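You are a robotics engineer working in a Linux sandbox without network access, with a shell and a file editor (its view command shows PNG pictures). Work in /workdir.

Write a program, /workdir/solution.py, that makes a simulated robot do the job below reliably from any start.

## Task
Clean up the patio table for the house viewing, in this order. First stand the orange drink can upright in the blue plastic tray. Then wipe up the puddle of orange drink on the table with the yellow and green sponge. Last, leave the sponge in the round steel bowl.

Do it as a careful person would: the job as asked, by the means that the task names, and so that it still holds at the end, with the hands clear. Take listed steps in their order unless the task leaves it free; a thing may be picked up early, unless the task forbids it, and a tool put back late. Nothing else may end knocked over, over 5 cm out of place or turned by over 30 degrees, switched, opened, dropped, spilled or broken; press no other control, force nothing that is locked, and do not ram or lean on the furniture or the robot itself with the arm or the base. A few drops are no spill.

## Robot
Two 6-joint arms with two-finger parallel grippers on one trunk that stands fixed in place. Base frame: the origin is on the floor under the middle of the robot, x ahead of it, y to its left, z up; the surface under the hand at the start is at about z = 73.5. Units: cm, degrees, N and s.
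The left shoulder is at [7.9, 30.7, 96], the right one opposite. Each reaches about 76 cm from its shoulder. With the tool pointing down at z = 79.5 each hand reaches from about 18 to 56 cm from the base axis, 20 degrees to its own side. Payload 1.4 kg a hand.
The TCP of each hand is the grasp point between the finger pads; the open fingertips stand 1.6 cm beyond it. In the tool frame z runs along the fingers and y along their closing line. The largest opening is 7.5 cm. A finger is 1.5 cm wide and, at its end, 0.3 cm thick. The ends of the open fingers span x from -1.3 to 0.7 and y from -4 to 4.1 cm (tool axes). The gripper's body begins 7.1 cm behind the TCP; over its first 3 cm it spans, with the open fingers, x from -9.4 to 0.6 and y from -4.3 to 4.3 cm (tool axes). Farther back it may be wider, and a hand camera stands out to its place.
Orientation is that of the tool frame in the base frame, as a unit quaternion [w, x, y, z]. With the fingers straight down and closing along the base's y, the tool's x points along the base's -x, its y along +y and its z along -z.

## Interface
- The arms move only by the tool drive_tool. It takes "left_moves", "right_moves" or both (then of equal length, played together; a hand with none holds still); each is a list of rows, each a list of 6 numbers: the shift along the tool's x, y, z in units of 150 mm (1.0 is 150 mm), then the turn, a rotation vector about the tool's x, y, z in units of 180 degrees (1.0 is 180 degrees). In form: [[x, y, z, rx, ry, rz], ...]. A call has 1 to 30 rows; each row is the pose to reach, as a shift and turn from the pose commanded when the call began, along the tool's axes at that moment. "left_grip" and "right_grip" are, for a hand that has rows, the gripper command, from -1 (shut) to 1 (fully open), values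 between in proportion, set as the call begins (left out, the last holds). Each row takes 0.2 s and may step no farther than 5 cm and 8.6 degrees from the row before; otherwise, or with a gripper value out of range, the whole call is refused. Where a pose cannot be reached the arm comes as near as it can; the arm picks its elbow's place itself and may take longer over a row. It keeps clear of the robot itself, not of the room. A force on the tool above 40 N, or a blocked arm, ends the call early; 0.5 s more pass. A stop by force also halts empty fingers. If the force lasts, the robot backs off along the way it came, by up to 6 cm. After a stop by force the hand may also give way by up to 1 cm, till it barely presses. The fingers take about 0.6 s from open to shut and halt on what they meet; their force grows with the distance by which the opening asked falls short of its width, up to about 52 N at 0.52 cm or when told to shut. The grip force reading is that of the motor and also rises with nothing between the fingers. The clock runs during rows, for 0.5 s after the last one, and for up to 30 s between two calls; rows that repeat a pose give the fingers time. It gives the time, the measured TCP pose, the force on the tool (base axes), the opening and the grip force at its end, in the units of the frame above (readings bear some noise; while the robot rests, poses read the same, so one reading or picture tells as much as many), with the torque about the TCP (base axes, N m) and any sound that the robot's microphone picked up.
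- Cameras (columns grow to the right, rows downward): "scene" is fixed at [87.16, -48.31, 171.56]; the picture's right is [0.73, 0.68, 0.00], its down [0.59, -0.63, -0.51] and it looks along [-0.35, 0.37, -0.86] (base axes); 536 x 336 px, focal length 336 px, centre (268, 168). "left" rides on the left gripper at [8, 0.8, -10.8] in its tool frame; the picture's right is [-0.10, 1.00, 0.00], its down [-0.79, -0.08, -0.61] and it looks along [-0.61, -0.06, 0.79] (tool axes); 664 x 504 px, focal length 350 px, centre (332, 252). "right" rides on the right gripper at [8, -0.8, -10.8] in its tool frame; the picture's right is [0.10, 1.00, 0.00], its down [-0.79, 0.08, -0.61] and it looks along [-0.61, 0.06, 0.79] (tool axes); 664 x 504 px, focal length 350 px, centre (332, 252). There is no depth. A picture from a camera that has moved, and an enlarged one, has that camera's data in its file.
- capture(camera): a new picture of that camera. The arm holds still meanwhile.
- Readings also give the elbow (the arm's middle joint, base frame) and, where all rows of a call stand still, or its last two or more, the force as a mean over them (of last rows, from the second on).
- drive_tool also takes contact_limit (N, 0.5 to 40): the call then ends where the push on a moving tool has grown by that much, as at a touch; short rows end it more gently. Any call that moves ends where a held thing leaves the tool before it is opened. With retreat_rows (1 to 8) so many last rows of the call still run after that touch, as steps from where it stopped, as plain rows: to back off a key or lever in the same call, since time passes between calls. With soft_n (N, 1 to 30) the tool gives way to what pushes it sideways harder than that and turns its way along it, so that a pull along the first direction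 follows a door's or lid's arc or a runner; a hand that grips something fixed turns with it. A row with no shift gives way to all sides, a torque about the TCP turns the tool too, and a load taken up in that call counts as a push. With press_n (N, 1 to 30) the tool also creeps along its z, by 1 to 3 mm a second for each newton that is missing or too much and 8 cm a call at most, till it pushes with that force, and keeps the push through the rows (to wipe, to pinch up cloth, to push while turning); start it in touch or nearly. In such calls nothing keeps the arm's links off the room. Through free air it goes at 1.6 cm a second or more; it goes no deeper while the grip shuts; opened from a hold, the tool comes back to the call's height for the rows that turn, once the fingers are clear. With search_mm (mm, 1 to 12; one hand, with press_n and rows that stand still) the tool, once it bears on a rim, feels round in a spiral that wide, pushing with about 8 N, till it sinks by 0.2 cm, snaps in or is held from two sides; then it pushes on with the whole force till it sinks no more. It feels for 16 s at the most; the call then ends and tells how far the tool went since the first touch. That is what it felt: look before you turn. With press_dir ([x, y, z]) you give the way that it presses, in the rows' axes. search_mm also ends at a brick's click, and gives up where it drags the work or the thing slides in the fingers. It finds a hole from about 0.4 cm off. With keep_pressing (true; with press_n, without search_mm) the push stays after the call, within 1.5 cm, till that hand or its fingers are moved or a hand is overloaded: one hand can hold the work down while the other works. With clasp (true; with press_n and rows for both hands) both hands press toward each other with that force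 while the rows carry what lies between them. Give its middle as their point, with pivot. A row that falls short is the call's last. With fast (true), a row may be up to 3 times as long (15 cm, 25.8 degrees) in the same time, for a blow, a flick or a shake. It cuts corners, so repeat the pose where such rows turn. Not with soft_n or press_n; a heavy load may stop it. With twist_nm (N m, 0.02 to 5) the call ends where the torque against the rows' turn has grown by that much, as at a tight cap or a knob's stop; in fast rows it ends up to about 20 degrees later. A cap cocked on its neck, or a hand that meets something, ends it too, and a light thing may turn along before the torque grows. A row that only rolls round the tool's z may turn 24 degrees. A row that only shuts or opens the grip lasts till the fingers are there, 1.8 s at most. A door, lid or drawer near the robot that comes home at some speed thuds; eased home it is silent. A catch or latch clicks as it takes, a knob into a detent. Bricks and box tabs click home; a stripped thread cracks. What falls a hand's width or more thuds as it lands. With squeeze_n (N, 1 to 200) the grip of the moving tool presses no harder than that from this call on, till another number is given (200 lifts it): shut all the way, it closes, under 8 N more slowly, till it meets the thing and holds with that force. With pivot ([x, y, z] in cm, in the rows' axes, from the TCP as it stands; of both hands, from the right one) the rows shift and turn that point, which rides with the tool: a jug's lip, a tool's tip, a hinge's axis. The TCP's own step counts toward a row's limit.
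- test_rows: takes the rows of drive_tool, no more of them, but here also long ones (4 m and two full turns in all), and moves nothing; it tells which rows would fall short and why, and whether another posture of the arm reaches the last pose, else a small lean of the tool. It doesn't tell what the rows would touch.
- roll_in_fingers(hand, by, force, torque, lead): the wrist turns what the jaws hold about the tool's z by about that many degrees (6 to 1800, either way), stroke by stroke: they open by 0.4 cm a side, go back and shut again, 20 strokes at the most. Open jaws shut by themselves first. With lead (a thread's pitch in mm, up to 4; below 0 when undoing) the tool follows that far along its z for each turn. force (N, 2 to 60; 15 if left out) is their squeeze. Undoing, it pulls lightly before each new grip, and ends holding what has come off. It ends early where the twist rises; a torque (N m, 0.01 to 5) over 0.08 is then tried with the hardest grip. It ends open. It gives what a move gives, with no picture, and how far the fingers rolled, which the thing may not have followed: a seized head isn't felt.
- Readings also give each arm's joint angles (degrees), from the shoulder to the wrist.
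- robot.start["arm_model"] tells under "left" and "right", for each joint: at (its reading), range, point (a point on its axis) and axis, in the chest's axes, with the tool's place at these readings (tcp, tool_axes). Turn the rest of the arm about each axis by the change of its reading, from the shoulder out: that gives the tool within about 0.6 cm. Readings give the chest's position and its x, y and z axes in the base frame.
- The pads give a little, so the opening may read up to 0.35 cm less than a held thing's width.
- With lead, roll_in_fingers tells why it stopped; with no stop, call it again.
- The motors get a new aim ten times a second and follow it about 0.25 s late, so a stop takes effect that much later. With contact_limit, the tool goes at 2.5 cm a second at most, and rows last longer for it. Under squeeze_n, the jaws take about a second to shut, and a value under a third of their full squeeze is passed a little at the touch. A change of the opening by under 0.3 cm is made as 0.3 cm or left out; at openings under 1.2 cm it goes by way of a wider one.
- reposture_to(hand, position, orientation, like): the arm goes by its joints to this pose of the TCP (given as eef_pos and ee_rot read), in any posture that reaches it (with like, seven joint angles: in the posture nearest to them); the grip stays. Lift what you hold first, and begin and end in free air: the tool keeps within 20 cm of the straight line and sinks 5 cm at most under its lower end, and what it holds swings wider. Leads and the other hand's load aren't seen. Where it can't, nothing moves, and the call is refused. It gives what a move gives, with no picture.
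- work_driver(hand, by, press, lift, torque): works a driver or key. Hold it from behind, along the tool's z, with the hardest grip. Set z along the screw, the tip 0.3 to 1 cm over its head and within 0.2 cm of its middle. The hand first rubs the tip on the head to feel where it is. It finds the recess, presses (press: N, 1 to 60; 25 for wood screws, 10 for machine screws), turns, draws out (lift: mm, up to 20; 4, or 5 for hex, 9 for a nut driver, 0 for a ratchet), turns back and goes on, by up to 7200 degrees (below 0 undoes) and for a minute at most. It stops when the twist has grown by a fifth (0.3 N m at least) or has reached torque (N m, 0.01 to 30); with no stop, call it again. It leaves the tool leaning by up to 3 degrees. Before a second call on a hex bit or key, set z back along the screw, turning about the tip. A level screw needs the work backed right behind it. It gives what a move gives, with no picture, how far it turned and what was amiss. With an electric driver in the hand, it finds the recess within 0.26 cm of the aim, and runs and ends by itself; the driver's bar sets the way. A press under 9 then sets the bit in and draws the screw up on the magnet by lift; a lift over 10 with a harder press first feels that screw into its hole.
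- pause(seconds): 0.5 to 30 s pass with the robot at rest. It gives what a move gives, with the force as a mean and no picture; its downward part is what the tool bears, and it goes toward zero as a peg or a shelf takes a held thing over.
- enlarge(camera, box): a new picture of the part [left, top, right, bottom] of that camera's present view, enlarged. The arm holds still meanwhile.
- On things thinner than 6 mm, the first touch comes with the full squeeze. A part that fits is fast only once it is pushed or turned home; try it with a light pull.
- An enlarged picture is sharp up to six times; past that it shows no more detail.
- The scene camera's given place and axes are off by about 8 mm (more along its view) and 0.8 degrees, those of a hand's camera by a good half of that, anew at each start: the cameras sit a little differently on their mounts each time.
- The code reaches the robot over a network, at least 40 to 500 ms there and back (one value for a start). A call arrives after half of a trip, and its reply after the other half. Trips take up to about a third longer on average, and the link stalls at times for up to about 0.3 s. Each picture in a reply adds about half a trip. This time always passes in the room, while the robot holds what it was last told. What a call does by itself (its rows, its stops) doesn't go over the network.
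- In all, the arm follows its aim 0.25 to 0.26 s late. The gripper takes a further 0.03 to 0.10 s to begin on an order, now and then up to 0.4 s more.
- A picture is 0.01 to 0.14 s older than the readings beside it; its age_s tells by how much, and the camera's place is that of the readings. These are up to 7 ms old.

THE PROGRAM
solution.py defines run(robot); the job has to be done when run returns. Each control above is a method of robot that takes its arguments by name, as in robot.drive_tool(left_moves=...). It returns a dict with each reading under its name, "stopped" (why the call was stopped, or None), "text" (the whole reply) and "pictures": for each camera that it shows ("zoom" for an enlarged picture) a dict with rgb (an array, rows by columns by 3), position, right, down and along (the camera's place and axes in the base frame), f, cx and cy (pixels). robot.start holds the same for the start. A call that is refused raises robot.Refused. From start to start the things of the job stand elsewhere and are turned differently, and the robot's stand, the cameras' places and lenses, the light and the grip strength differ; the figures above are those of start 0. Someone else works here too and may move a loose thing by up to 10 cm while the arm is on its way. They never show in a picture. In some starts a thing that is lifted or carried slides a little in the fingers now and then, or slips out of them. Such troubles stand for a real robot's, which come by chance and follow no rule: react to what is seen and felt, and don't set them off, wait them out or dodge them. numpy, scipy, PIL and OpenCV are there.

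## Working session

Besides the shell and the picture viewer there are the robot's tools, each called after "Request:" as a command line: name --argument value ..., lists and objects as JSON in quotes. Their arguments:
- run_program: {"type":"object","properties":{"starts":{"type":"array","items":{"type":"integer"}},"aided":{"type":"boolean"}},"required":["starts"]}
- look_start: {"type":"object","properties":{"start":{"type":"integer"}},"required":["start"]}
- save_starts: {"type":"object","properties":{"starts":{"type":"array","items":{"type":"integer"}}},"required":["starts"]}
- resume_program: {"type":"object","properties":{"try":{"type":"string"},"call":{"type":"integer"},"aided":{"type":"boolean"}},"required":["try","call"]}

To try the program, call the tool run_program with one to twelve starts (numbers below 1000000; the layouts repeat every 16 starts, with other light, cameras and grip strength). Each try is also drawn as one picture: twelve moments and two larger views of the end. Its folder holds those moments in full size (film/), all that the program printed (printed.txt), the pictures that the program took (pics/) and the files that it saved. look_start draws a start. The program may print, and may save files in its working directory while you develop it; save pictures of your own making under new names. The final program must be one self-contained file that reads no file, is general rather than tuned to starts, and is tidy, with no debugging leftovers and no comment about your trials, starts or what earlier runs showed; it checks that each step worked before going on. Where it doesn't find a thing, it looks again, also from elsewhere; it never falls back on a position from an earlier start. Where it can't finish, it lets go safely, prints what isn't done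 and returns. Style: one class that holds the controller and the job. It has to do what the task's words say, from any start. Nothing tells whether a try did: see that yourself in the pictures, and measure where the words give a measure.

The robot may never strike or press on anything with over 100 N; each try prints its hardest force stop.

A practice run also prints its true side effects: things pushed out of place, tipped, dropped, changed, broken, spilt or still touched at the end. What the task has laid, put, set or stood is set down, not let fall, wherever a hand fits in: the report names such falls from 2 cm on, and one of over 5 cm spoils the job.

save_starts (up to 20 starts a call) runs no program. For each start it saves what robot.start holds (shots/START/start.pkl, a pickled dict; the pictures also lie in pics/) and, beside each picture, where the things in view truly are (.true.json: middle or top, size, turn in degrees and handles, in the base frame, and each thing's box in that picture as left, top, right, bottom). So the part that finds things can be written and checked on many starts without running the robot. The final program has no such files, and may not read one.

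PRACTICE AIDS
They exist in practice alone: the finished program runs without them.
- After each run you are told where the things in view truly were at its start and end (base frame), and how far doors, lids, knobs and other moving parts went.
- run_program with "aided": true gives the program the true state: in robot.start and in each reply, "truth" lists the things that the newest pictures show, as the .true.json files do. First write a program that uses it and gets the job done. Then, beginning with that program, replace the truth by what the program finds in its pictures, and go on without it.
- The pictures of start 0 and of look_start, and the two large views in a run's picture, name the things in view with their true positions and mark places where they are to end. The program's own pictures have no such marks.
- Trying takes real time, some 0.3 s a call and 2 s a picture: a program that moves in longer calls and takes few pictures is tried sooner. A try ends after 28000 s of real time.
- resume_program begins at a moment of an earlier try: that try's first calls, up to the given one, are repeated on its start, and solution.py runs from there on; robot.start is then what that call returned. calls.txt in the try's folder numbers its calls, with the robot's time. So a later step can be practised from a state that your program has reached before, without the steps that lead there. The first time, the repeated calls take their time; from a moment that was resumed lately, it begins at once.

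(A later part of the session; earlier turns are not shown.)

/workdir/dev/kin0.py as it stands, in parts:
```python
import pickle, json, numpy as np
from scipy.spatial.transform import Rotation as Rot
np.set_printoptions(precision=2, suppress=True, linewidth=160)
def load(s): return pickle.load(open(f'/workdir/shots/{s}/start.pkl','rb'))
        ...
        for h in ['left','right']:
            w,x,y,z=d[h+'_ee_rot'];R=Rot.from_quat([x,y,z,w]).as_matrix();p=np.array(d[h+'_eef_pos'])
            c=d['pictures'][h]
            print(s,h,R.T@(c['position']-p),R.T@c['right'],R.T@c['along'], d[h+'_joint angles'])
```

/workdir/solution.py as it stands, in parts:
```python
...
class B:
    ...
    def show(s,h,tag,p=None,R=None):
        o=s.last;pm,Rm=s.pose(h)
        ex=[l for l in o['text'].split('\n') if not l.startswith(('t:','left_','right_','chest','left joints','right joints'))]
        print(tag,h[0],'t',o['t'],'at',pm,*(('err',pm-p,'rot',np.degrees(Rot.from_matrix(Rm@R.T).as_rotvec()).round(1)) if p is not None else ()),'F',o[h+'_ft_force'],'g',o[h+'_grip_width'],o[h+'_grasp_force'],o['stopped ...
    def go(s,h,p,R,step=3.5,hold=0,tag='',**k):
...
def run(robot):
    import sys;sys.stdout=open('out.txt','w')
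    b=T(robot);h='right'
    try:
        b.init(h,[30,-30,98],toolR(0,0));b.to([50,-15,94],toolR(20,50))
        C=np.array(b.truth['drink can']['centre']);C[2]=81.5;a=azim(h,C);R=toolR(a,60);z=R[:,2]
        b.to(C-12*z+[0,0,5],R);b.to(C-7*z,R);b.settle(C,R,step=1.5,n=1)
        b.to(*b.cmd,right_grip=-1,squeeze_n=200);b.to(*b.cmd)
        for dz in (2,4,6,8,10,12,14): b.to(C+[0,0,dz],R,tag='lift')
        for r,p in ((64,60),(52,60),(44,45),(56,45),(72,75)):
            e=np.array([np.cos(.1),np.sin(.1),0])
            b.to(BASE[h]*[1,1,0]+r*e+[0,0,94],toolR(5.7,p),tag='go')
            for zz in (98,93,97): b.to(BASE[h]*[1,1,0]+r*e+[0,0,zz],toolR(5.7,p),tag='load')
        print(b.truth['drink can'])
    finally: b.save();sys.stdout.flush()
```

```bash
cd /workdir; cut -c1-230 runs/011_start0/out.txt
```

```text
 [ 50. -15.  94.] D 33.4 q [ 12. 113.   5.] dq [-0.5 -0.6 -0.6  0.8  0.2  0. ] err [ 0.1 -0.3  0.6] F [-4.0, -1.6, 1.1] g 7.5 0.1
 [53.65  2.9  92.5 ] D 39.3 q [32. 95. -7.] dq [-0.1 -0.5  0.6  0.1  0.3  0.2] err [-0.2 -0.2  0. ] F [1.3, -0.2, 0.2] g 7.5 0.0
 [57.21  5.36 85.  ] D 41.9 q [ 49.  85. -14.] dq [ 0.1 -0.5  0.4  0.4  0.1  0.1] err [-0.2 -0.   0.1] F [-4.2, -3.3, 0.6] g 7.5 0.0
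 [62.2  8.8 81.5] D 47.7 q [66. 59. -5.] dq [-0.1 -0.6  0.1 -0.1  0.3  0.1] err [0.1 0.1 0.7] F [-11.5, -7.4, 1.9] g 7.5 0.0
  fix [62.11  8.74 80.97] D 47.7 q [67. 59. -5.] dq [-0.1 -0.7  0.1 -0.2  0.4  0.2] err [0.2 0.1 0.8] F [-3.4, -3.1, 1.8] g 7.5 0.1
 [62.11  8.74 80.97] D 47.7 q [67. 59. -5.] dq [-0.1 -0.8  0.2 -0.3  0.2 -0.1] err [0.2 0.1 0.8] F [-5.2, -3.0, 0.6] g 6.6 52.1
 [62.11  8.74 80.97] D 47.7 q [67. 59. -5.] dq [-0.1 -0.7  0.1 -0.2  0.2 -0.1] err [0.2 0.1 0.8] F [-5.5, -3.9, 1.9] g 6.6 52.2
lift [62.2  8.8 83.5] D 47.8 q [64. 58. -3.] dq [-0.1  1.2  0.6 -0.9  0.3 -0.3] err [-0.2 -0.2 -1.5] F [0.6, 0.1, -3.0] g 6.6 51.1
lift [62.2  8.8 85.5] D 48.0 q [62. 57.  0.] dq [-0.1  2.3  0.6  1.2  0.2 -0.3] err [-0.9 -0.6 -3.4] F [-3.3, -1.5, -4.0] g 6.6 51.9
lift [62.2  8.8 87.5] D 48.2 q [61. 55.  4.] dq [-0.1  3.   1.3  2.8  0.2 -0.2] err [-1.5 -1.2 -5.2] F [4.9, 3.3, -7.7] g 6.6 51.1
lift [62.2  8.8 89.5] D 48.6 q [60. 53.  7.] dq [-0.1  3.1  0.9  3.2  0.3 -0.3] err [-1.4 -1.1 -5.2] F [-6.8, -3.5, -5.4] g 6.6 51.3
lift [62.2  8.8 91.5] D 49.0 q [59. 50. 11.] dq [-0.1  2.8  1.4  3.   0.3 -0.3] err [-1.4 -1.  -5.2] F [-1.3, -1.8, -7.2] g 6.6 51.2
lift [62.2  8.8 93.5] D 49.5 q [58. 47. 15.] dq [-0.   2.7  1.5  3.   0.1 -0.2] err [-1.3 -0.9 -5.2] F [8.9, 4.8, -5.4] g 6.6 50.9
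lift [62.2  8.8 95.5] D 50.1 q [58. 42. 20.] dq [-0.1  2.5  2.3  2.2 -0.  -0.1] err [-1.1 -0.9 -5.2] F [-7.3, -4.4, -6.8] g 6.6 51.6
go [ 69.68 -23.61  94.  ] D 45.5 q [45. 70.  5.] dq [-0.1  0.9  1.8  2.8 -0.3 -0.1] err [-1.6 -0.3 -3.2] F [4.1, 1.3, -3.3] g 6.51 46.9
load [ 69.68 -23.61  98.  ] D 46.9 q [44. 63. 13.] dq [ 0.1  2.3  1.8  2.7 -0.3 -0. ] err [-1.4 -0.2 -4.6] F [2.8, -0.7, -5.6] g 6.51 46.8
load [ 69.68 -23.61  93.  ] D 45.2 q [45. 71.  3.] dq [-0.   0.6  0.1  3.8 -0.2  0. ] err [-1.2 -0.2 -1.9] F [2.2, 0.2, 0.3] g 6.51 47.1
load [ 69.68 -23.61  97.  ] D 46.5 q [44. 65. 11.] dq [-0.   2.1  2.4  2.3 -0.1 -0. ] err [-1.6 -0.2 -4.7] F [-6.1, -0.5, -7.1] g 6.51 47.1
go [ 57.74 -24.81  94.  ] D 34.3 q [ 19. 111. -10.] dq [-0.1  2.1  0.6  3.7 -0.3 -0. ] err [-1.5 -0.3 -3.3] F [8.5, 1.6, -4.3] g 6.51 46.6
load [ 57.74 -24.81  98.  ] D 36.1 q [ 16. 105.  -1.] dq [-0.   1.9  1.7  2.5 -0.2  0.1] err [-1.4 -0.2 -3.6] F [-3.2, -0.4, -7.1] g 6.51 46.9
load [ 57.74 -24.81  93.  ] D 33.9 q [ 20. 112. -12.] dq [ 0.1  0.7  0.4  3.9 -0.3 -0. ] err [-1.4 -0.1 -2.1] F [1.8, 0.5, -0.3] g 6.51 46.6
load [ 57.74 -24.81  97.  ] D 35.6 q [ 17. 107.  -3.] dq [ 0.1  2.   1.9  2.4 -0.4  0.1] err [-1.6 -0.2 -3.9] F [-0.6, 0.9, -7.7] g 6.51 46.4
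go [ 49.78 -25.61  94.  ] D 33.4 q [  9. 113.  13.] dq [ 0.   2.2  0.2  2.1 -0.1  0.1] err [-1.  -0.1 -2.2] F [6.0, 0.1, -3.4] g 6.51 46.5
load [ 49.78 -25.61  98.  ] D 35.8 q [  7. 106.  22.] dq [ 0.1  1.8  1.7  1.4 -0.1  0. ] err [-1.2 -0.1 -2.7] F [0.1, 0.4, -8.5] g 6.51 46.4
load [ 49.78 -25.61  93.  ] D 32.9 q [ 10. 115.  11.] dq [ 0.1  0.4  0.7  2.6 -0.2  0.1] err [-1.3 -0.1 -1.3] F [-3.2, -0.4, -0.4] g 6.51 46.6
load [ 49.78 -25.61  97.  ] D 35.2 q [  7. 108.  20.] dq [ 0.   1.6  1.7  1.6 -0.1  0.1] err [-1.4 -0.1 -2.6] F [0.0, -0.3, -6.6] g 6.51 46.6
go [ 61.72 -24.41  94.  ] D 44.0 q [35. 77. 23.] dq [ 0.   0.3  2.   1.5 -0.1  0.1] err [-1.4 -0.1 -1.9] F [-11.6, -2.6, -4.4] g 6.51 47.1
load [ 61.72 -24.41  98.  ] D 45.8 q [34. 69. 32.] dq [-0.1  0.9  1.3  1.7  0.1 -0.1] err [-1.1 -0.1 -2.2] F [-7.7, -0.5, -7.6] g 6.51 46.2
load [ 61.72 -24.41  93.  ] D 43.6 q [35. 78. 21.] dq [ 0.   0.5  0.6  2.8 -0.1  0. ] err [-1.3 -0.1 -1.5] F [1.0, 0.9, -0.3] g 6.51 46.5
load [ 61.72 -24.41  97.  ] D 45.3 q [34. 71. 30.] dq [-0.1  1.4  1.8  1.7  0.1 -0. ] err [-1.3 -0.3 -2.9] F [-4.2, 0.5, -7.0] g 6.51 46.3
go [ 77.64 -22.81  94.  ] D 48.7 q [61. 53. -9.] dq [ 0.   0.7  1.9  4.7 -0.3 -0.1] err [-1.6 -0.2 -4.1] F [-15.3, -2.3, -2.4] g 6.51 46.8
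load [ 77.64 -22.81  98.  ] D 49.5 q [59. 47. -1.] dq [ 0.   2.1  2.1  3.9 -0.4 -0.2] err [-1.3 -0.2 -5.6] F [-15.5, -0.9, -4.8] g 6.51 45.8
load [ 77.64 -22.81  93.  ] D 48.5 q [ 62.  54. -10.] dq [ 0.1  0.9 -0.   5.3 -0.3 -0.1] err [-1.1 -0.1 -3. ] F [-7.3, -1.5, -1.4] g 6.51 46.5
load [ 77.64 -22.81  97.  ] D 49.3 q [60. 48. -3.] dq [ 0.   2.7  0.9  4.6 -0.3 -0.1] err [-1.3 -0.2 -5.7] F [-11.7, -1.7, -4.6] g 6.51 46.7
{'name': 'drink can', 'centre': [77.2, -23.1, 87.8], 'size': [6.6, 6.6, 11.5], 'yaw': 15.0, 'tilt': 13, 'foot_top_z': [81.4, 94.1]}
```

```bash
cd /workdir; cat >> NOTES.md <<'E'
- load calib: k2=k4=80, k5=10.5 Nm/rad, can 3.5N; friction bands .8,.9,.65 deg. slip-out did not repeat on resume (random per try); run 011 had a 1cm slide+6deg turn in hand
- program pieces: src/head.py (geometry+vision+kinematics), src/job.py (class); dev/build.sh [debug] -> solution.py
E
cat > src/head.py <<'E'
"""Clear the patio table: the can into the tray, the puddle wiped up, the sponge into the bowl.

Things are found by fitting their outlines to the pictures. One Kalman filter holds their places together with the
errors of the cameras and of the hands' pose readings, so the hands are steered by where they truly are.
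Units are cm, degrees and N, in the base frame.
"""
import itertools
import math
from types import SimpleNamespace

import cv2
import numpy as np
from scipy.spatial.transform import Rotation

TABLE = 73.5
UP = np.array([0.0, 0.0, 1.0])


# ---------------------------------------------------------------- geometry

def turn(degrees):
    return Rotation.from_rotvec(np.radians(degrees)).as_matrix()


def turn_between(first, second):
    """The rotation vector, in the first frame's axes, that leads from it to the second."""
    return np.degrees(Rotation.from_matrix(first.T @ second).as_rotvec())


def heading(degrees):
    return np.array([math.cos(math.radians(degrees)), math.sin(math.radians(degrees)), 0.0])


def ramp(values, low, high):
    return np.clip((values - low) / (high - low), 0, 1)


def ring(radius, z, count=36):
    angle = np.linspace(0, 2 * np.pi, count, endpoint=False)
    return np.c_[radius * np.cos(angle), radius * np.sin(angle), np.full(count, z)]


def lathed(*profile):
    return np.vstack([ring(radius, z) for radius, z in profile])


def slab(length, width, corner, z):
    angle = np.radians([quarter + step for quarter in (0, 90, 180, 270) for step in (0.1, 22, 45, 68, 89.9)])
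    rim = np.c_[np.cos(angle), np.sin(angle)]
    return np.c_[np.sign(rim) * [length / 2 - corner, width / 2 - corner] + corner * rim, np.full(len(angle), z)]


def placed(points, pose):
    """The points of a thing that stands on the table at pose (x, y, yaw), in the base frame."""
    return points @ np.array([heading(pose[2]), heading(pose[2] + 90), UP]) + [pose[0], pose[1], TABLE]


def hull_of(points):
    return points[cv2.convexHull(points.astype(np.float32), returnPoints=False)[:, 0]]


def area(polygon):
    return cv2.contourArea(polygon.astype(np.float32))


def outside(hull, points):
    """How far points lie outside a convex polygon; negative inside."""
    edge = np.roll(hull, -1, 0) - hull
    normal = np.c_[edge[:, 1], -edge[:, 0]] / (np.hypot(*edge.T)[:, None] + 1e-9)
    return (points @ normal.T - (normal * hull).sum(1)).max(-1)


# Each thing's convex body and, for the round ones, the ring that shows as an inner edge.
SHAPES = {
    "tray": [np.vstack([slab(22, 16, 2, 5.5), slab(22, 16, 2, 5.2), slab(18.8, 12.8, 1.5, 0.2)])],
    "sponge": [np.vstack([slab(9.1, 6.1, 0.7, 3.15), slab(9.1, 6.1, 0.7, 0.1)])],
    "can": [lathed((2.7, 0.1), (3.3, 0.9), (3.3, 9.9), (2.7, 11.45)), lathed((2.7, 11.45), (2.7, 11.1))],
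    "bowl": [lathed((9.5, 0.1), (9.0, 2.0), (7.8, 5.5)), lathed((7.6, 5.5))],
}
TRAY_FLOOR, BOWL_FLOOR, CAN_WEIGHT = 0.4, 0.7, 3.5


# ---------------------------------------------------------------- the arms

BASES = {"left": np.array([6.0, 30.0, 96.0]), "right": np.array([6.0, -30.0, 96.0])}
UPPER_ARM, FOREARM, ELBOW_STEP, WRIST_LINK = 26.4, 24.5, 6.0, 7.4
HAND_ROOT = np.array([-4.4, 0.0, -16.63])
JOINT_LIMITS = np.array([[-100, -80, 30, -87.5, -87, -117], [100, 100, 172, 87.5, 87, 117]])
JOINT_RESERVE = np.array([5, 5, 4, 3, 10, 10])
STIFFNESS = np.array([80, 80, 80, 10.5, 10.5, 10.5])  # N m per radian
FRICTION = np.array([0.15, 0.7, 0.8, 0.55, 0.2, 0.15])  # degrees by which a moving joint trails its command
FINGER = np.array([[0.7, 5.16, -2.73], [0.7, 4.7, -1.61], [0.7, 4.46, -0.97], [0.7, 4.32, -0.26], [0.7, 3.98, 1.72],
                   [0.59, 3.75, 1.85], [-0.54, 3.75, 1.66], [-1.12, 3.75, 1.26], [-2.35, 3.75, -0.45]])
# Balls (x, y, z, radius) in tool axes: the fingers, then the gripper's body and the camera on its stalk.
FINGER_BALLS = np.array([[x, side * y, z, radius] for side in (-1, 1) for x, y, z, radius in (
    (-0.2, 3.9, 1.0, 0.7), (-0.8, 4.1, -1.8, 1.2), (-1.5, 4.5, -5.0, 1.9))])
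BODY_BALLS = np.array([[-2, 3.2, -8.5, 2.8], [-2, -3.2, -8.5, 2.8], [-7, 3.2, -8.5, 2.8], [-7, -3.2, -8.5, 2.8],
                       [-4.4, 0, -14, 4.0], [4.5, 0, -11.5, 1.5], [8, 0, -10.8, 2.0]])


def tool_axes(yaw, pitch, roll=0.0):
    """The tool pointing down, tipped outward by pitch toward yaw, then rolled about its fingers."""
    return turn([0, 0, yaw]) @ turn([0, 180 - pitch, 0]) @ turn([0, 0, roll])


def bearing(hand, point):
    return math.degrees(math.atan2(point[1] - BASES[hand][1], point[0] - BASES[hand][0]))


def joints(hand, tcp, rot):
    """The six joint angles for a tool pose; beyond its reach the arm is stretched straight."""
    root = tcp + rot @ HAND_ROOT
    swing = bearing(hand, root)
    out, side, root = heading(swing), heading(swing + 90), root - BASES[hand]
    pitch = math.atan2(rot[:, 2] @ out, -rot[2, 2])
    across, up = root @ out - WRIST_LINK * math.sin(pitch) - 2, root[2] + WRIST_LINK * math.cos(pitch)
    lower = math.hypot(FOREARM, ELBOW_STEP)
    bend = math.acos(min(1, (across ** 2 + up ** 2 - UPPER_ARM ** 2 - lower ** 2) / (2 * UPPER_ARM * lower)))
    shoulder = math.atan2(across, up) - math.atan2(lower * math.sin(bend), UPPER_ARM + lower * math.cos(bend))
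    elbow = bend + math.atan2(ELBOW_STEP, FOREARM)
    back = -math.cos(pitch) * out - math.sin(pitch) * UP
    roll = math.atan2(-back @ rot[:, 1], back @ rot[:, 0])
    sway = math.asin(rot[:, 2] @ side)
    return np.r_[swing, np.degrees([shoulder, elbow, math.pi - pitch - shoulder - elbow, sway, roll])]


def arm_pose(hand, angles):
    """The TCP, the tool's axes, and the places of shoulder, elbow, wrist and hand root for six joint angles."""
    out, side = heading(angles[0]), heading(angles[0] + 90)

    def leaning(degrees):
        return math.sin(math.radians(degrees)) * out + math.cos(math.radians(degrees)) * UP

    upper, lower, link = np.cumsum(angles[1:4])
    shoulder = BASES[hand] + 2 * out
    elbow = shoulder + UPPER_ARM * leaning(upper)
    wrist = elbow + FOREARM * leaning(lower) + ELBOW_STEP * leaning(lower - 90)
    root = wrist + WRIST_LINK * leaning(link)
    rot = np.c_[leaning(link + 90), side, leaning(link)] @ turn([-angles[4], 0, 0]) @ turn([0, 0, angles[5]])
    return root - rot @ HAND_ROOT, rot, np.array([shoulder, elbow, wrist, root])


def flex(hand, angles, force):
    """How far each soft joint has to be commanded beyond its place for the TCP to exert a force."""
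    if not np.any(force):
        return 0
    tcp = arm_pose(hand, angles)[0]
    levers = np.array([arm_pose(hand, angles + step)[0] - tcp for step in np.eye(6)]) / math.radians(1) / 100
    return np.degrees(levers @ force / STIFFNESS)


def eased(distance, degrees, pace):
    """Fractions of a move, one a row, that start and end gently."""
    count = math.ceil(1.3 * max(distance / pace, degrees / (2.2 * pace), 0.01))
    even = np.arange(1, count + 1) / count
    return (even + (1 - np.cos(np.pi * even)) / 2) / 2


# ---------------------------------------------------------------- pictures

# The filter's state: (x, y, yaw) of each thing, and (turn, shift, zoom %, barrel %) of each camera.
SLOTS = {name: np.arange(start, start + size) for name, start, size in (
    ("tray", 0, 3), ("sponge", 3, 3), ("can", 6, 3), ("bowl", 9, 3), ("scene", 12, 8), ("left", 20, 8), ("right", 28, 8))}
FIRST_SPREAD = np.array([15, 15, 40] * 4 + [0.6] * 3 + [0.7] * 3 + [1.5, 4] + [2.2, 2.8, 4, 0.5, 0.5, 0.5, 2.5, 4] * 2)
POSTURE_SPREAD = np.array([0.6, 0.6, 0.6, 0.25, 0.25, 0.25, 0, 0])


def make_view(picture, camera):
    rgb = np.asarray(picture["rgb"])
    u, _, vt = np.linalg.svd(np.array([picture["right"], picture["down"], picture["along"]], float))
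    origin = np.array(picture["position"], float)
    smooth = cv2.GaussianBlur(rgb.astype(np.float32) / 255, (0, 0), 0.7)
    return SimpleNamespace(camera=camera, hsv=cv2.cvtColor(smooth, cv2.COLOR_RGB2HSV), log=np.log(smooth + 0.04),
                           hidden=np.zeros(rgb.shape[:2], np.uint8), origin=origin, axes=u @ vt, pivot=origin,
                           frame=np.eye(3), f=picture["f"], barrel=0.0, centre=np.array([picture["cx"], picture["cy"]]))


def corrected(view, state):
    """The view as it truly is. A hand's camera keeps its own fingers in place whatever its zoom."""
    error = state[SLOTS[view.camera]]
    rot = view.frame @ turn(error[:3]) @ view.frame.T
    arm = view.origin - view.pivot
    arm = arm + error[6] / 100 * (arm @ view.axes[2]) * view.axes[2]
    return SimpleNamespace(**{**vars(view), "axes": view.axes @ rot.T, "f": view.f * (1 + error[6] / 100),
                              "origin": view.pivot + rot @ arm + view.frame @ error[3:6], "barrel": error[7] / 100})


def project(view, points):
    local = (points - view.origin) @ view.axes.T
    flat = local[..., :2] / np.maximum(local[..., 2:], 1.0)
    return view.centre + view.f * flat * (1 - view.barrel * np.minimum(flat[..., :1] ** 2 + flat[..., 1:] ** 2, 1.5))


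def on_plane(view, pixels, z):
    flat = (pixels - view.centre) / view.f
    rays = np.c_[flat * (1 + view.barrel * (flat ** 2).sum(1, keepdims=True)), np.ones(len(pixels))] @ view.axes
    return view.origin + rays * ((z - view.origin[2]) / np.minimum(rays[:, 2:], -1e-3))


def sample(image, pixels):
    column = np.clip(pixels[..., 0], 0, image.shape[1] - 1).astype(int)
    row = np.clip(pixels[..., 1], 0, image.shape[0] - 1).astype(int)
    return image[row, column]


def colours(view, pixels):
    return cv2.remap(view.log, (pixels - 0.5).astype(np.float32), None, cv2.INTER_LINEAR)


def visible(view, pixels):
    return (pixels > 0).all(-1) & (pixels < view.hidden.shape[::-1]).all(-1) & (sample(view.hidden, pixels) == 0)


def in_range(view, points):
    """Points before the robot that the view sees closely or steeply enough to measure."""
    away = np.linalg.norm((points - view.origin)[..., :2], axis=-1)
    steep = view.origin[2] - TABLE > (0.2 if view.camera == "scene" else 0.4) * away
    return (steep | (away < 32)) & (points[..., 0] > 15) & (points[..., 0] < 105) & (abs(points[..., 1]) < 70)


def stencil(view, pixels, margin=0):
    image = np.zeros_like(view.hidden)
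    hull = np.clip(hull_of(pixels), -9999, 9999).astype(np.int32)
    cv2.fillPoly(image, [hull], 1)
    if margin:
        cv2.polylines(image, [hull], True, 1, 2 * margin)
    return image


def mount_offset(view):
    """The shift of a hand's camera, in tool axes, that brings the open fingers' outline onto its picture."""
    camera = SimpleNamespace(**{**vars(view), "origin": view.frame.T @ (view.origin - view.pivot), "axes": view.axes @ view.frame})
    points, normals = [], []
    for side in (-1, 1):
        line = FINGER * [1, side, 1]
        for a, b in zip(line, line[1:]):
            du, dv = project(camera, b) - project(camera, a)
            length = math.hypot(du, dv)
            count = int(length / 4) + 2
            points += [a + (b - a) * (i + 0.5) / count for i in range(count)]
            normals += [(-side * dv / length, side * du / length)] * count
    grey = cv2.GaussianBlur(view.log.mean(2), (0, 0), 0.7)
    slope = np.dstack([cv2.Sobel(grey, -1, 1, 0), cv2.Sobel(grey, -1, 0, 1)]) / 8
    slope /= np.linalg.norm(slope, axis=2, keepdims=True) + 0.03
    best = np.zeros(3)
    for across, ahead, counts in ((1.5, 2.0, (43, 17)), (0.1, 0.3, (9, 9))):
        lateral, depth = np.linspace(-across, across, counts[0]), np.linspace(-ahead, ahead, counts[1])
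        shifts = best + np.stack(np.meshgrid(lateral, lateral, depth), -1).reshape(-1, 3) @ camera.axes
        best = shifts[(sample(slope, project(camera, np.array(points) - shifts[:, None])) * normals).sum((1, 2)).argmax()]
    return best


def gripper_parts(width):
    """Convex pieces of the gripper as its own camera sees it, in tool axes."""
    parts = [np.array([[x, y, z] for y in (-6.2, 6.2) for x, z in ((0.7, -6), (0.7, -9), (-9, -6))])]
    root = np.vstack([FINGER[[0, 2, 8]], [[0.7, 6.2, -4.7], [0.7, 6.2, -6.6], [-7, 3.75, -6.6]]])
    for side in (-1, 1):
        parts += [(part + [0, (width - 7.5) / 2, 0]) * [1, side, 1] for part in (FINGER[2:], root)]
    return parts


def outline_of(view, kind, part, state):
    return hull_of(project(corrected(view, state), placed(SHAPES[kind][part], state[SLOTS[kind]])))


def misfit(view, kind, part, points, state):
    """Distances of edge points from the outline of a thing's part, in units of their expected scatter."""
    scatter = math.hypot(0.7, 0.08 * view.f / np.linalg.norm(view.origin - placed(4 * UP, state[SLOTS[kind]])))
    return outside(outline_of(view, kind, part, state), points) / scatter


def adjust(mean, cov, view, edges, start=None, softnesses=(20, 10, 5, 3, 2, 1.5, 1.5)):
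    """Iterated, outlier-tolerant Kalman update from the edges (kind, part, points) found in one view."""
    prior, state = np.linalg.inv(cov), np.array(mean if start is None else start)
    for softness in softnesses:
        info, slope = prior.copy(), prior @ (state - mean)
        for kind, part, points in edges:
            error = misfit(view, kind, part, points, state)
            jacobian = np.zeros((len(error), len(state)))
            for index in (*SLOTS[kind], *SLOTS[view.camera]):
                nudged = state.copy()
                nudged[index] += 0.02
                jacobian[:, index] = (misfit(view, kind, part, points, nudged) - error) / 0.02
            weight = min(0.25, 10 / len(error)) / (1 + (error / softness) ** 2)
            info += jacobian.T @ (jacobian * weight[:, None])
            slope += jacobian.T @ (weight * error)
        state -= np.linalg.solve(info, slope)
    return state, np.linalg.inv(info)


def loosened(mean, cov, kind, pose):
    """The estimate with all knowledge of one thing dropped, starting afresh from pose."""
    mean, cov, slot = mean.copy(), cov.copy(), SLOTS[kind]
    mean[slot], cov[slot], cov[:, slot] = pose, 0, 0
    cov[slot, slot] = FIRST_SPREAD[slot] ** 2
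    return mean, cov


def colour_mask(view, kind, strict=False):
    hue, sat, val = view.hsv.transpose(2, 0, 1)
    if kind == "tray":
        mask = (hue > 212) & (hue < 250) & (sat > 0.35 + 0.15 * strict)
    else:
        mask = (hue > 43) & (hue < 170) & (sat > np.where(hue > 92, 0.22, 0.39) + 0.07 * strict)
    return cv2.morphologyEx((mask & (val > 0.1)) * (1 - view.hidden), cv2.MORPH_CLOSE, np.ones((3, 3)))


def box_sightings(view, kind, mean, cov, region):
    """Fits of the tray or the sponge to the convex outlines of the blobs of its colour."""
    seen, body = corrected(view, mean), SHAPES[kind][0]
    blind = cv2.dilate(view.hidden, np.ones((5, 5)))
    blind[:3] = blind[-3:] = blind[:, :3] = blind[:, -3:] = 1
    for strict in (False, True):
        for contour in cv2.findContours(colour_mask(view, kind, strict), cv2.RETR_EXTERNAL, cv2.CHAIN_APPROX_NONE)[0]:
            if area(contour) < 40:
                continue
            border = contour[:, 0] + 0.5
            border += 0.3 * np.sign(border - border.mean(0))
            hull = hull_of(border)
            middle = on_plane(seen, border.mean(0)[None], TABLE + body[:, 2].mean())[0]
            size = area(hull) / (area(hull_of(project(seen, placed(body, middle)))) + 1)
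            points = border[(outside(hull, border) > -1.5) & (sample(blind, border) == 0)]
            if not (in_range(seen, middle) and region(middle) and 0.2 < size < 3 and len(points) >= 15):
                continue
            edges = [(kind, 0, points[::max(1, len(points) // 50)])]
            flat = on_plane(seen, hull, TABLE + body[:, 2].max())[:, :2].astype(np.float32)
            for yaw in cv2.minAreaRect(flat)[2] + np.arange(0, 180, 45):
                state, spread = adjust(*loosened(mean, cov, kind, [*middle[:2], yaw]), view, edges)
                expected, covered = (stencil(view, shape) > view.hidden for shape in (outline_of(view, kind, 0, state), hull))
                yield (expected & covered).sum() / max(1, (expected | covered).sum()) - 0.1, state, spread, edges


def likeness(view, kind, feet):
    """How well the picture shows the can or the bowl standing on each of these points; about 1 for a match."""
    toward = (view.origin - feet) * [1, 1, 0]
    toward /= np.linalg.norm(toward, axis=1, keepdims=True) + 1e-6

    def spots(radius, angles, heights):
        angle, z = (grid.ravel()[:, None] for grid in np.meshgrid(np.radians(angles), heights))
        around = np.cos(angle) * toward[:, None] + np.sin(angle) * np.cross(UP, toward)[:, None]
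        return project(view, feet[:, None] + radius * around + z * UP)

    def mean(values, pixels, unseen):
        return np.where(visible(view, pixels), values, unseen).mean(1)

    def contrast(inner, outer):
        step = np.linalg.norm(sample(view.log, inner) - sample(view.log, outer), axis=2)
        return mean(ramp(step, 0.08, 0.45), outer, 0.35)

    def orange(pixels, unseen):
        hue, sat, val = np.moveaxis(sample(view.hsv, pixels), 2, 0)
        return mean(ramp(sat, 0.3, 0.6) * ramp(hue, 12, 18) * ramp(hue, 52, 44) * (val > 0.12), pixels, unseen)

    def blueness(pixels):
        return sample(view.log[..., 2], pixels) - sample(view.log[..., 1], pixels)

    if kind == "can":
        sides, heights = (-90, 90), np.linspace(1.5, 9.5, 7)
        shoulder = orange(spots(3.2, np.linspace(-75, 75, 11), [10.1]), 0.3)
        body = orange(spots(3.3, np.linspace(-70, 70, 7), [1, 3, 5, 7]), 0.2)
        flanks = orange(spots(4.1, sides, np.linspace(1.5, 11.5, 6)), 0)
        lid = orange(spots(1.6, np.arange(0, 360, 45), [11.7]), 0) * (view.origin[2] > TABLE + 14)
        outline = contrast(spots(2.9, sides, heights), spots(3.9, sides, heights))
        return 0.5 * shoulder + 0.2 * body + 0.45 * outline - 0.5 * flanks - 0.5 * lid
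    circle, front = np.arange(0, 360, 15), np.linspace(-90, 90, 11)
    inside = np.hstack([spots(3, circle[::4], [5.5]), spots(6, circle[::2], [5.5]), spots(8.6, front, [3.5])])
    around = np.hstack([spots(11, front, [0]), spots(9.8, front + 180, [5.5])])
    steel = mean(ramp(blueness(inside) - np.percentile(blueness(around), 35, axis=1)[:, None], 0, 0.1), inside, 0.3)
    bare = mean(ramp(np.median(blueness(inside), axis=1)[:, None] - blueness(around), 0, 0.1), around, 0.3)
    coloured = mean(ramp(sample(view.hsv[..., 1], inside), 0.28, 0.4), inside, 0.05)
    return 0.35 * steel + 0.35 * bare + 0.45 * contrast(spots(6.9, circle, [5.5]), spots(8.5, circle, [5.5])) - coloured


def along(outline):
    """Evenly spaced points of a convex outline, and their normals."""
    closed = np.vstack([outline, outline[:1]])
    length = np.r_[0, np.cumsum(np.hypot(*np.diff(closed, axis=0).T))]
    marks = np.linspace(0, length[-1], 60, endpoint=False)
    points = np.c_[np.interp(marks, length, closed[:, 0]), np.interp(marks, length, closed[:, 1])]
    normal = (np.roll(points, -1, 0) - np.roll(points, 1, 0))[:, ::-1] * [1, -1]
    return points[:, None], (normal / (np.linalg.norm(normal, axis=1, keepdims=True) + 1e-9))[:, None]


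def snapped(view, outline, reach):
    """The strongest colour edges within reach pixels of an outline."""
    points, normal = along(outline)
    steps = np.arange(-reach, reach + 0.01, 0.5)
    lines = points + steps[:, None] * normal
    strength = np.linalg.norm(colours(view, lines + normal) - colours(view, lines - normal), axis=2)
    pick = np.arange(len(lines)), (strength / (strength + 0.25) * (1 - 0.3 * (steps / reach) ** 2)).argmax(1)
    return lines[pick][visible(view, lines).all(1) & (strength[pick] > 0.07)]


def crispness(view, outline, reach):
    """The share of an outline along which the picture has an edge that runs the same way."""
    points, normal = along(outline)
    lines = points + np.linspace(-reach, reach, 5)[:, None] * normal
    across, lengthwise = (np.linalg.norm(colours(view, lines + step) - colours(view, lines - step), axis=2).mean(1)
                          for step in (normal, normal[..., ::-1] * [1, -1]))
    return np.where(visible(view, points[:, 0]), ramp(across / (lengthwise + 0.015), 1.2, 3), 0.4).mean()


def round_sightings(view, kind, mean, cov, region):
    """Fits of the can or the bowl to the edges near the places that look most like it."""
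    seen, parts = corrected(view, mean), range(len(SHAPES[kind]))
    feet = np.stack(np.meshgrid(np.arange(15, 105.0), np.arange(-70, 70.0), TABLE), -1).reshape(-1, 3)
    feet = feet[region(feet) & in_range(seen, feet) & visible(seen, project(seen, feet + 6 * UP))]
    if not len(feet):
        return
    feet = np.vstack([feet + lift * UP for lift in ([0] if view.camera == "scene" else [-1.6, -0.8, 0, 0.8, 1.6])])
    scores = likeness(seen, kind, feet)
    floor = max(0.45, scores.max() - 0.2)
    for _ in range(5):
        if scores.max() < floor:
            return
        foot = feet[scores.argmax()]
        scores[np.linalg.norm(feet - foot, axis=1) < 3] = 0
        near = foot + np.stack(np.meshgrid(*[np.linspace(-0.75, 0.75, 7)] * 3), -1).reshape(-1, 3)
        foot = near[likeness(seen, kind, near).argmax()]
        prior = loosened(mean, cov, kind, [*foot[:2], 0])
        state = prior[0].copy()
        state[SLOTS[view.camera][3:6]] -= (foot[2] - TABLE) * view.frame[2]
        scale = view.f / np.linalg.norm(seen.origin - foot - 5 * UP)
        for reach in (0.7, 0.5, 0.3, 0.3):
            found = [snapped(view, outline_of(view, kind, part, state), max(2, round(reach * scale))) for part in parts]
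            edges = [(kind, part, found[part]) for part in parts if len(found[part]) >= 8]
            state, spread = adjust(*prior, view, edges, state, (4, 1.5))
        if edges:
            crisp = np.mean([crispness(view, outline_of(view, kind, part, state), 1 + 0.1 * scale) for part in parts])
            alike = likeness(corrected(view, state), kind, placed(np.zeros((1, 3)), state[SLOTS[kind]]))[0]
            yield 0.5 * alike + 0.6 * crisp, state, spread, edges


def sighting(view, kind, mean, cov, known):
    """The best convincing match for a thing in one view, or None. It takes more to believe in a new place."""
    slot, camera, best = SLOTS[kind], SLOTS[view.camera], None
    boxy = len(SHAPES[kind]) == 1

    def region(points):
        return np.linalg.norm(points[..., :2] - mean[slot][:2], axis=-1) < (17 if known else np.inf)

    for match, state, spread, edges in (box_sightings if boxy else round_sightings)(view, kind, mean, cov, region):
        agree = (abs(np.concatenate([misfit(view, *edge, state) for edge in edges])) < 1.5).mean()
        strain = (state - mean)[camera] @ np.linalg.solve(cov[np.ix_(camera, camera)], (state - mean)[camera])
        outline = outline_of(view, kind, 0, state)
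        shown = (stencil(view, outline) > view.hidden).sum() / (area(outline) + 1)
        change = (state - mean)[slot]
        change[2] = ((change[2] + 90) % 180 - 90) * boxy
        slack = 0.3 + 0.01 * np.linalg.norm(view.origin - placed(UP, state[slot]))
        doubt = (cov + spread)[np.ix_(slot, slot)] + np.diag([slack, slack, 4]) ** 2
        moved = not known or change @ np.linalg.solve(doubt, change) > 10
        score = match + 0.4 * agree - 0.01 * strain - 0.15 * moved
        view.notes.append(f"{kind} m{match:.2f} a{agree:.2f} st{strain:.1f} sh{shown:.2f} mv{int(moved)} sc{score:.2f} {state[slot].round(1)}")  # DEBUG
        if score > 0.88 and shown > (0.6 if moved else 0.25) and (best is None or score > best.score):
            state[slot] = mean[slot] + change
            best = SimpleNamespace(score=score, state=state, edges=edges, moved=moved)
    return best


def wet_patches(view, middle, reach):
    """The orange patches on a square of the table, each as an array of points, and the share of it in sight."""
    cells = np.stack(np.meshgrid(*(centre + np.arange(-reach, reach, 0.25) for centre in middle[:2]), TABLE), -1)[:, :, 0]
    pixels = project(view, cells)
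    shown = visible(view, pixels) & in_range(view, cells)
    if shown.sum() < 500:
        return [], cells[shown]
    colour = colours(view, pixels)
    red, green, blue = np.moveaxis(colour - np.median(colour[shown], axis=0), 2, 0)
    wet = shown & (red - green > 0.1) & (green - blue > 0.03) & (red > 0.1) & (sample(view.hsv[..., 0], pixels) > 17)
    count, labels, stats, _ = cv2.connectedComponentsWithStats(cv2.morphologyEx(wet.astype(np.uint8), cv2.MORPH_OPEN, np.ones((2, 2))))
    return [cells[labels == label] for label in range(1, count) if stats[label, cv2.CC_STAT_AREA] >= 5], cells[shown]
E
cat > src/job.py <<'E'


# ---------------------------------------------------------------- the job

HANDS = ("left", "right")
SIDES = {"left": 1, "right": -1}
OTHER = {"left": "right", "right": "left"}
SWERVES = (0, 15, -15, 30, -30, 45, -45, 60, -60, 75, -75)
WIPING_FORCE, DRAGGING_FORCE = 4.5, 4.0
BEAM = hull_of(np.array([[-10.0, -45], [16.5, -45], [16.5, 45], [-10, 45]]))


class TableClearer:
    """The controller and the job. A step that goes wrong raises RuntimeError and is tried again from a fresh look."""

    def __init__(self, robot):
        self.robot, self.reading = robot, robot.start
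        self.state, self.cov = np.zeros(len(FIRST_SPREAD)), np.diag(FIRST_SPREAD ** 2)
        self.known, self.puddle, self.arms = set(), None, {}
        for hand in HANDS:
            tcp, rot = self.measured(hand)
            view = make_view(robot.start["pictures"][hand], hand)
            self.arms[hand] = SimpleNamespace(held=None, lens=rot.T @ (view.origin - tcp), lens_axes=view.axes @ rot,
                                              offsets=[], looked_from=joints(hand, tcp, rot))
            self.resync(hand)

    # ------------------------------------------------------------ moving

    def measured(self, hand):
        w, x, y, z = self.reading[hand + "_ee_rot"]
        return np.array(self.reading[hand + "_eef_pos"], float), Rotation.from_quat([x, y, z, w]).as_matrix()

    def truly(self, hand, tcp, rot):
        """Where the tool is when it reads this pose."""
        error = self.state[SLOTS[hand]]
        return tcp + rot @ error[3:6], rot @ turn(error[:3])

    def tool(self, hand):
        return self.truly(hand, *self.measured(hand))

    def angles_for(self, hand, tcp, rot):
        """The joint readings at which the tool truly has this pose."""
        error = self.state[SLOTS[hand]]
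        rot = rot @ turn(-error[:3])
        return joints(hand, tcp - rot @ error[3:6], rot)

    def resync(self, hand):
        """Take the measured pose for the commanded one, as the robot does after a stop."""
        arm = self.arms[hand]
        arm.command = self.measured(hand)
        arm.aim, arm.lead, arm.trim, arm.force = joints(hand, *arm.command), np.zeros(6), np.zeros(6), np.zeros(3)
        arm.adrift = True

    def send(self, hand, poses, **options):
        """Command a run of poses, in as many rows and calls as it takes."""
        arm, steps = self.arms[hand], []
        for (start, start_rot), (end, end_rot) in zip([arm.command, *poses], poses):
            swing = turn_between(start_rot, end_rot)
            count = math.ceil(max(np.linalg.norm(end - start) / 4.8, np.linalg.norm(swing) / 8.2, 0.01))
            steps += [(start + (end - start) * (i + 1) / count, start_rot @ turn(swing * (i + 1) / count)) for i in range(count)]
        for first in range(0, len(steps), 30):
            (origin, axes), chunk = arm.command, steps[first:first + 30]
            rows = [np.r_[axes.T @ (tcp - origin) / 15, turn_between(axes, rot) / 180].tolist() for tcp, rot in chunk]
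            self.reading = self.robot.drive_tool(**{hand + "_moves": rows}, **options)
            arm.command = chunk[-1]
            if self.reading["stopped"] or "out of reach" in self.reading["text"]:
                self.resync(hand)
                raise RuntimeError(f"the {hand} arm stopped: {self.reading['stopped'] or 'it cannot get there'}")
            if arm.held and not self.gripping(hand):
                raise RuntimeError(f"the {arm.held.kind} slipped from the fingers")

    def follow(self, hand, path, push=(0, 0, 0)):
        """Follow a path of joint angles, commanding ahead by the joints' friction, the load and the wanted push."""
        arm, poses = self.arms[hand], []
        force = np.array(push, float) + (arm.held.weight if arm.held else 0) * UP
        for angles in path:
            arm.lead = np.clip(arm.lead + 2 * (angles - arm.aim), -FRICTION, FRICTION)
            arm.force = arm.force + np.clip(force - arm.force, -1.5, 1.5)
            arm.aim = angles
            command = angles + arm.lead + arm.trim + flex(hand, angles, arm.force)
            poses.append(arm_pose(hand, np.clip(command, *JOINT_LIMITS))[:2])
        self.send(hand, poses)

    def aimed(self, hand):
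        return self.truly(hand, *arm_pose(hand, self.arms[hand].aim)[:2])

    def slide(self, hand, tcp, rot, pace=1.5, push=(0, 0, 0)):
        """Move in a straight line."""
        start, start_rot = self.aimed(hand)
        swing = turn_between(start_rot, rot)
        shares = eased(max(np.linalg.norm(tcp - start), 2 * pace * np.any(push)), np.linalg.norm(swing), pace)
        self.follow(hand, [self.angles_for(hand, start + share * (tcp - start), start_rot @ turn(share * swing)) for share in shares], push)

    def travel(self, hand, tcp, rot, pace=3.3):
        """Swing the arm to a pose, rising over whatever is in the way."""
        arm = self.arms[hand]
        start, goal = arm.aim, self.angles_for(hand, tcp, rot)
        way = [self.truly(hand, *arm_pose(hand, start + share * (goal - start))[:2]) for share in np.linspace(0, 1, 41)]
        marks = np.r_[0, np.cumsum([np.linalg.norm(b[0] - a[0]) + 0.2 * np.linalg.norm(turn_between(a[1], b[1])) for a, b in zip(way, way[1:])])]
        obstacles = self.obstacles()
        lifts = np.array([self.intrusion(*pose, obstacles, arm.held, margin=2.2 if arm.held else 1.6) for pose in way])
        lifts = np.maximum((lifts - 0.7 * abs(marks - marks[:, None])).max(1), 0)
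        way = [way[0], *((place + lift * UP, axes) for (place, axes), lift in zip(way, lifts)), way[-1]]
        steps = [max(np.linalg.norm(b[0] - a[0]), np.linalg.norm(turn_between(a[1], b[1])) / 2.2) + 1e-6 for a, b in zip(way, way[1:])]
        marks, angles = np.r_[0, np.cumsum(steps)], np.array([self.angles_for(hand, *pose) for pose in way])
        stops = marks[-1] * eased(marks[-1], 0, pace)
        self.follow(hand, np.array([np.interp(stops, marks, joint) for joint in angles.T]).T)

    def settle(self, hand, within=0.4):
        """Trim the command till the tool, hanging free, is where it is aimed."""
        arm = self.arms[hand]
        for _ in range(3):
            (tcp, rot), (goal, goal_rot, _) = self.measured(hand), arm_pose(hand, arm.aim)
            if np.linalg.norm(goal - tcp) < within and np.linalg.norm(turn_between(rot, goal_rot)) < 4 * within:
                return
            error = arm.aim - joints(hand, tcp, rot)
            arm.lead = np.clip(arm.lead + 1.5 * error, -FRICTION, FRICTION)
            arm.trim = np.clip(arm.trim + 0.7 * error, -3, 3)
            self.follow(hand, [arm.aim])

    def set_fingers(self, hand, width, squeeze=None):
        options = {hand + "_grip": width / 3.75 - 1, **({"squeeze_n": squeeze} if squeeze else {})}
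        self.send(hand, [self.arms[hand].command], **options)

    def gripping(self, hand):
        return self.reading[hand + "_grip_width"] > 2.0 and self.reading[hand + "_grasp_force"] > 1.0

    def take(self, hand, kind, squeeze, widths, **grasp):
        """Shut the fingers on a thing, check the grip and note how the thing sits in the hand."""
        self.set_fingers(hand, 0, squeeze)
        self.send(hand, [self.arms[hand].command] * 2)
        if not (self.gripping(hand) and widths[0] < self.reading[hand + "_grip_width"] < widths[1]):
            raise RuntimeError(f"the fingers missed the {kind}")
        tcp, rot = self.tool(hand)
        points = (placed(SHAPES[kind][0], self.place(kind)) - tcp) @ rot
        self.arms[hand].held = SimpleNamespace(kind=kind, points=points, height=tcp[2] - TABLE, origin=(tcp, rot),
                                               weight=CAN_WEIGHT * (kind == "can"), **grasp)
        self.known.discard(kind)

    def set_down(self, hand, tcp, rot):
        """Lower the held thing to a pose and on till it rests. Tells how far above the pose it came to rest."""
        weight = self.arms[hand].held.weight
        self.slide(hand, tcp + 1.2 * UP, rot)
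        for depth in (0.5, 1.5, 2.5, 3.5):
            before = self.tool(hand)[0][2]
            self.slide(hand, tcp - 0.3 * depth * UP, rot, pace=0.6, push=-min(weight + 1, depth + weight / 2) * UP)
            if depth > 0.5 and before - self.tool(hand)[0][2] < 0.25:
                break
        return self.tool(hand)[0][2] - tcp[2]

    def let_go(self, hand):
        """Relax the arm where it stands, so that it doesn't spring, and open the fingers."""
        arm = self.arms[hand]
        arm.held, arm.aim, arm.lead, arm.force = None, joints(hand, *self.measured(hand)), np.zeros(6), np.zeros(3)
        self.follow(hand, [arm.aim] * 2)
        self.set_fingers(hand, 7.5)

    def rest(self, hand, swing=-20, pitch=0, reach=22):
        """Hold the hand high near its own shoulder, swung inward by swing."""
        arm, yaw = self.arms[hand], -SIDES[hand] * swing
        tcp, rot = BASES[hand] + reach * heading(yaw) + (2 + pitch / 5) * UP, tool_axes(yaw, pitch)
        angles = joints(hand, tcp, rot)
        arm.trim = np.zeros(6)
        if abs(angles - arm.aim).max() > 1:
            self.travel(hand, *self.truly(hand, tcp, rot))
        if arm.adrift and not arm.held:
            self.reading = self.robot.reposture_to(hand=hand, position=tcp.tolist(), orientation=np.roll(Rotation.from_matrix(rot).as_quat(), 1).tolist())
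            arm.command, arm.aim, arm.lead, arm.adrift = (tcp, rot), angles, np.zeros(6), False

    # ------------------------------------------------------------ room to move

    def place(self, kind):
        return self.state[SLOTS[kind]]

    def obstacles(self, but=()):
        """Upright prisms (footprint, top) round the things on the table and the robot's own beam."""
        things = [placed(SHAPES[kind][0], self.place(kind)) for kind in self.known if kind not in but]
        return [(hull_of(points[:, :2]), points[:, 2].max()) for points in things] + [(BEAM, 83.0)]

    @staticmethod
    def intrusion(tcp, rot, obstacles, held=None, margin=1.0, fingers=True):
        """By how much the hand, with what it holds, would have to rise to clear the obstacles by margin."""
        balls = [BODY_BALLS, *[FINGER_BALLS] * fingers]
        if held:
            balls.append(np.c_[held.points[::2], np.zeros(len(held.points[::2]))])
        balls = np.vstack(balls)
        centres, radii = tcp + balls[:, :3] @ rot.T, balls[:, 3] + margin
        lift = (TABLE + radii - centres[:, 2])[:len(BODY_BALLS)].max()
        for footprint, top in obstacles:
            gap = np.maximum(outside(footprint, centres[:, :2]), 0)
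            near = gap < radii
            if near.any():
                lift = max(lift, (top + np.sqrt(radii[near] ** 2 - gap[near] ** 2) - centres[near, 2]).max())
        return lift

    def reaches(self, hand, tcp, rot):
        angles = self.angles_for(hand, tcp, rot)
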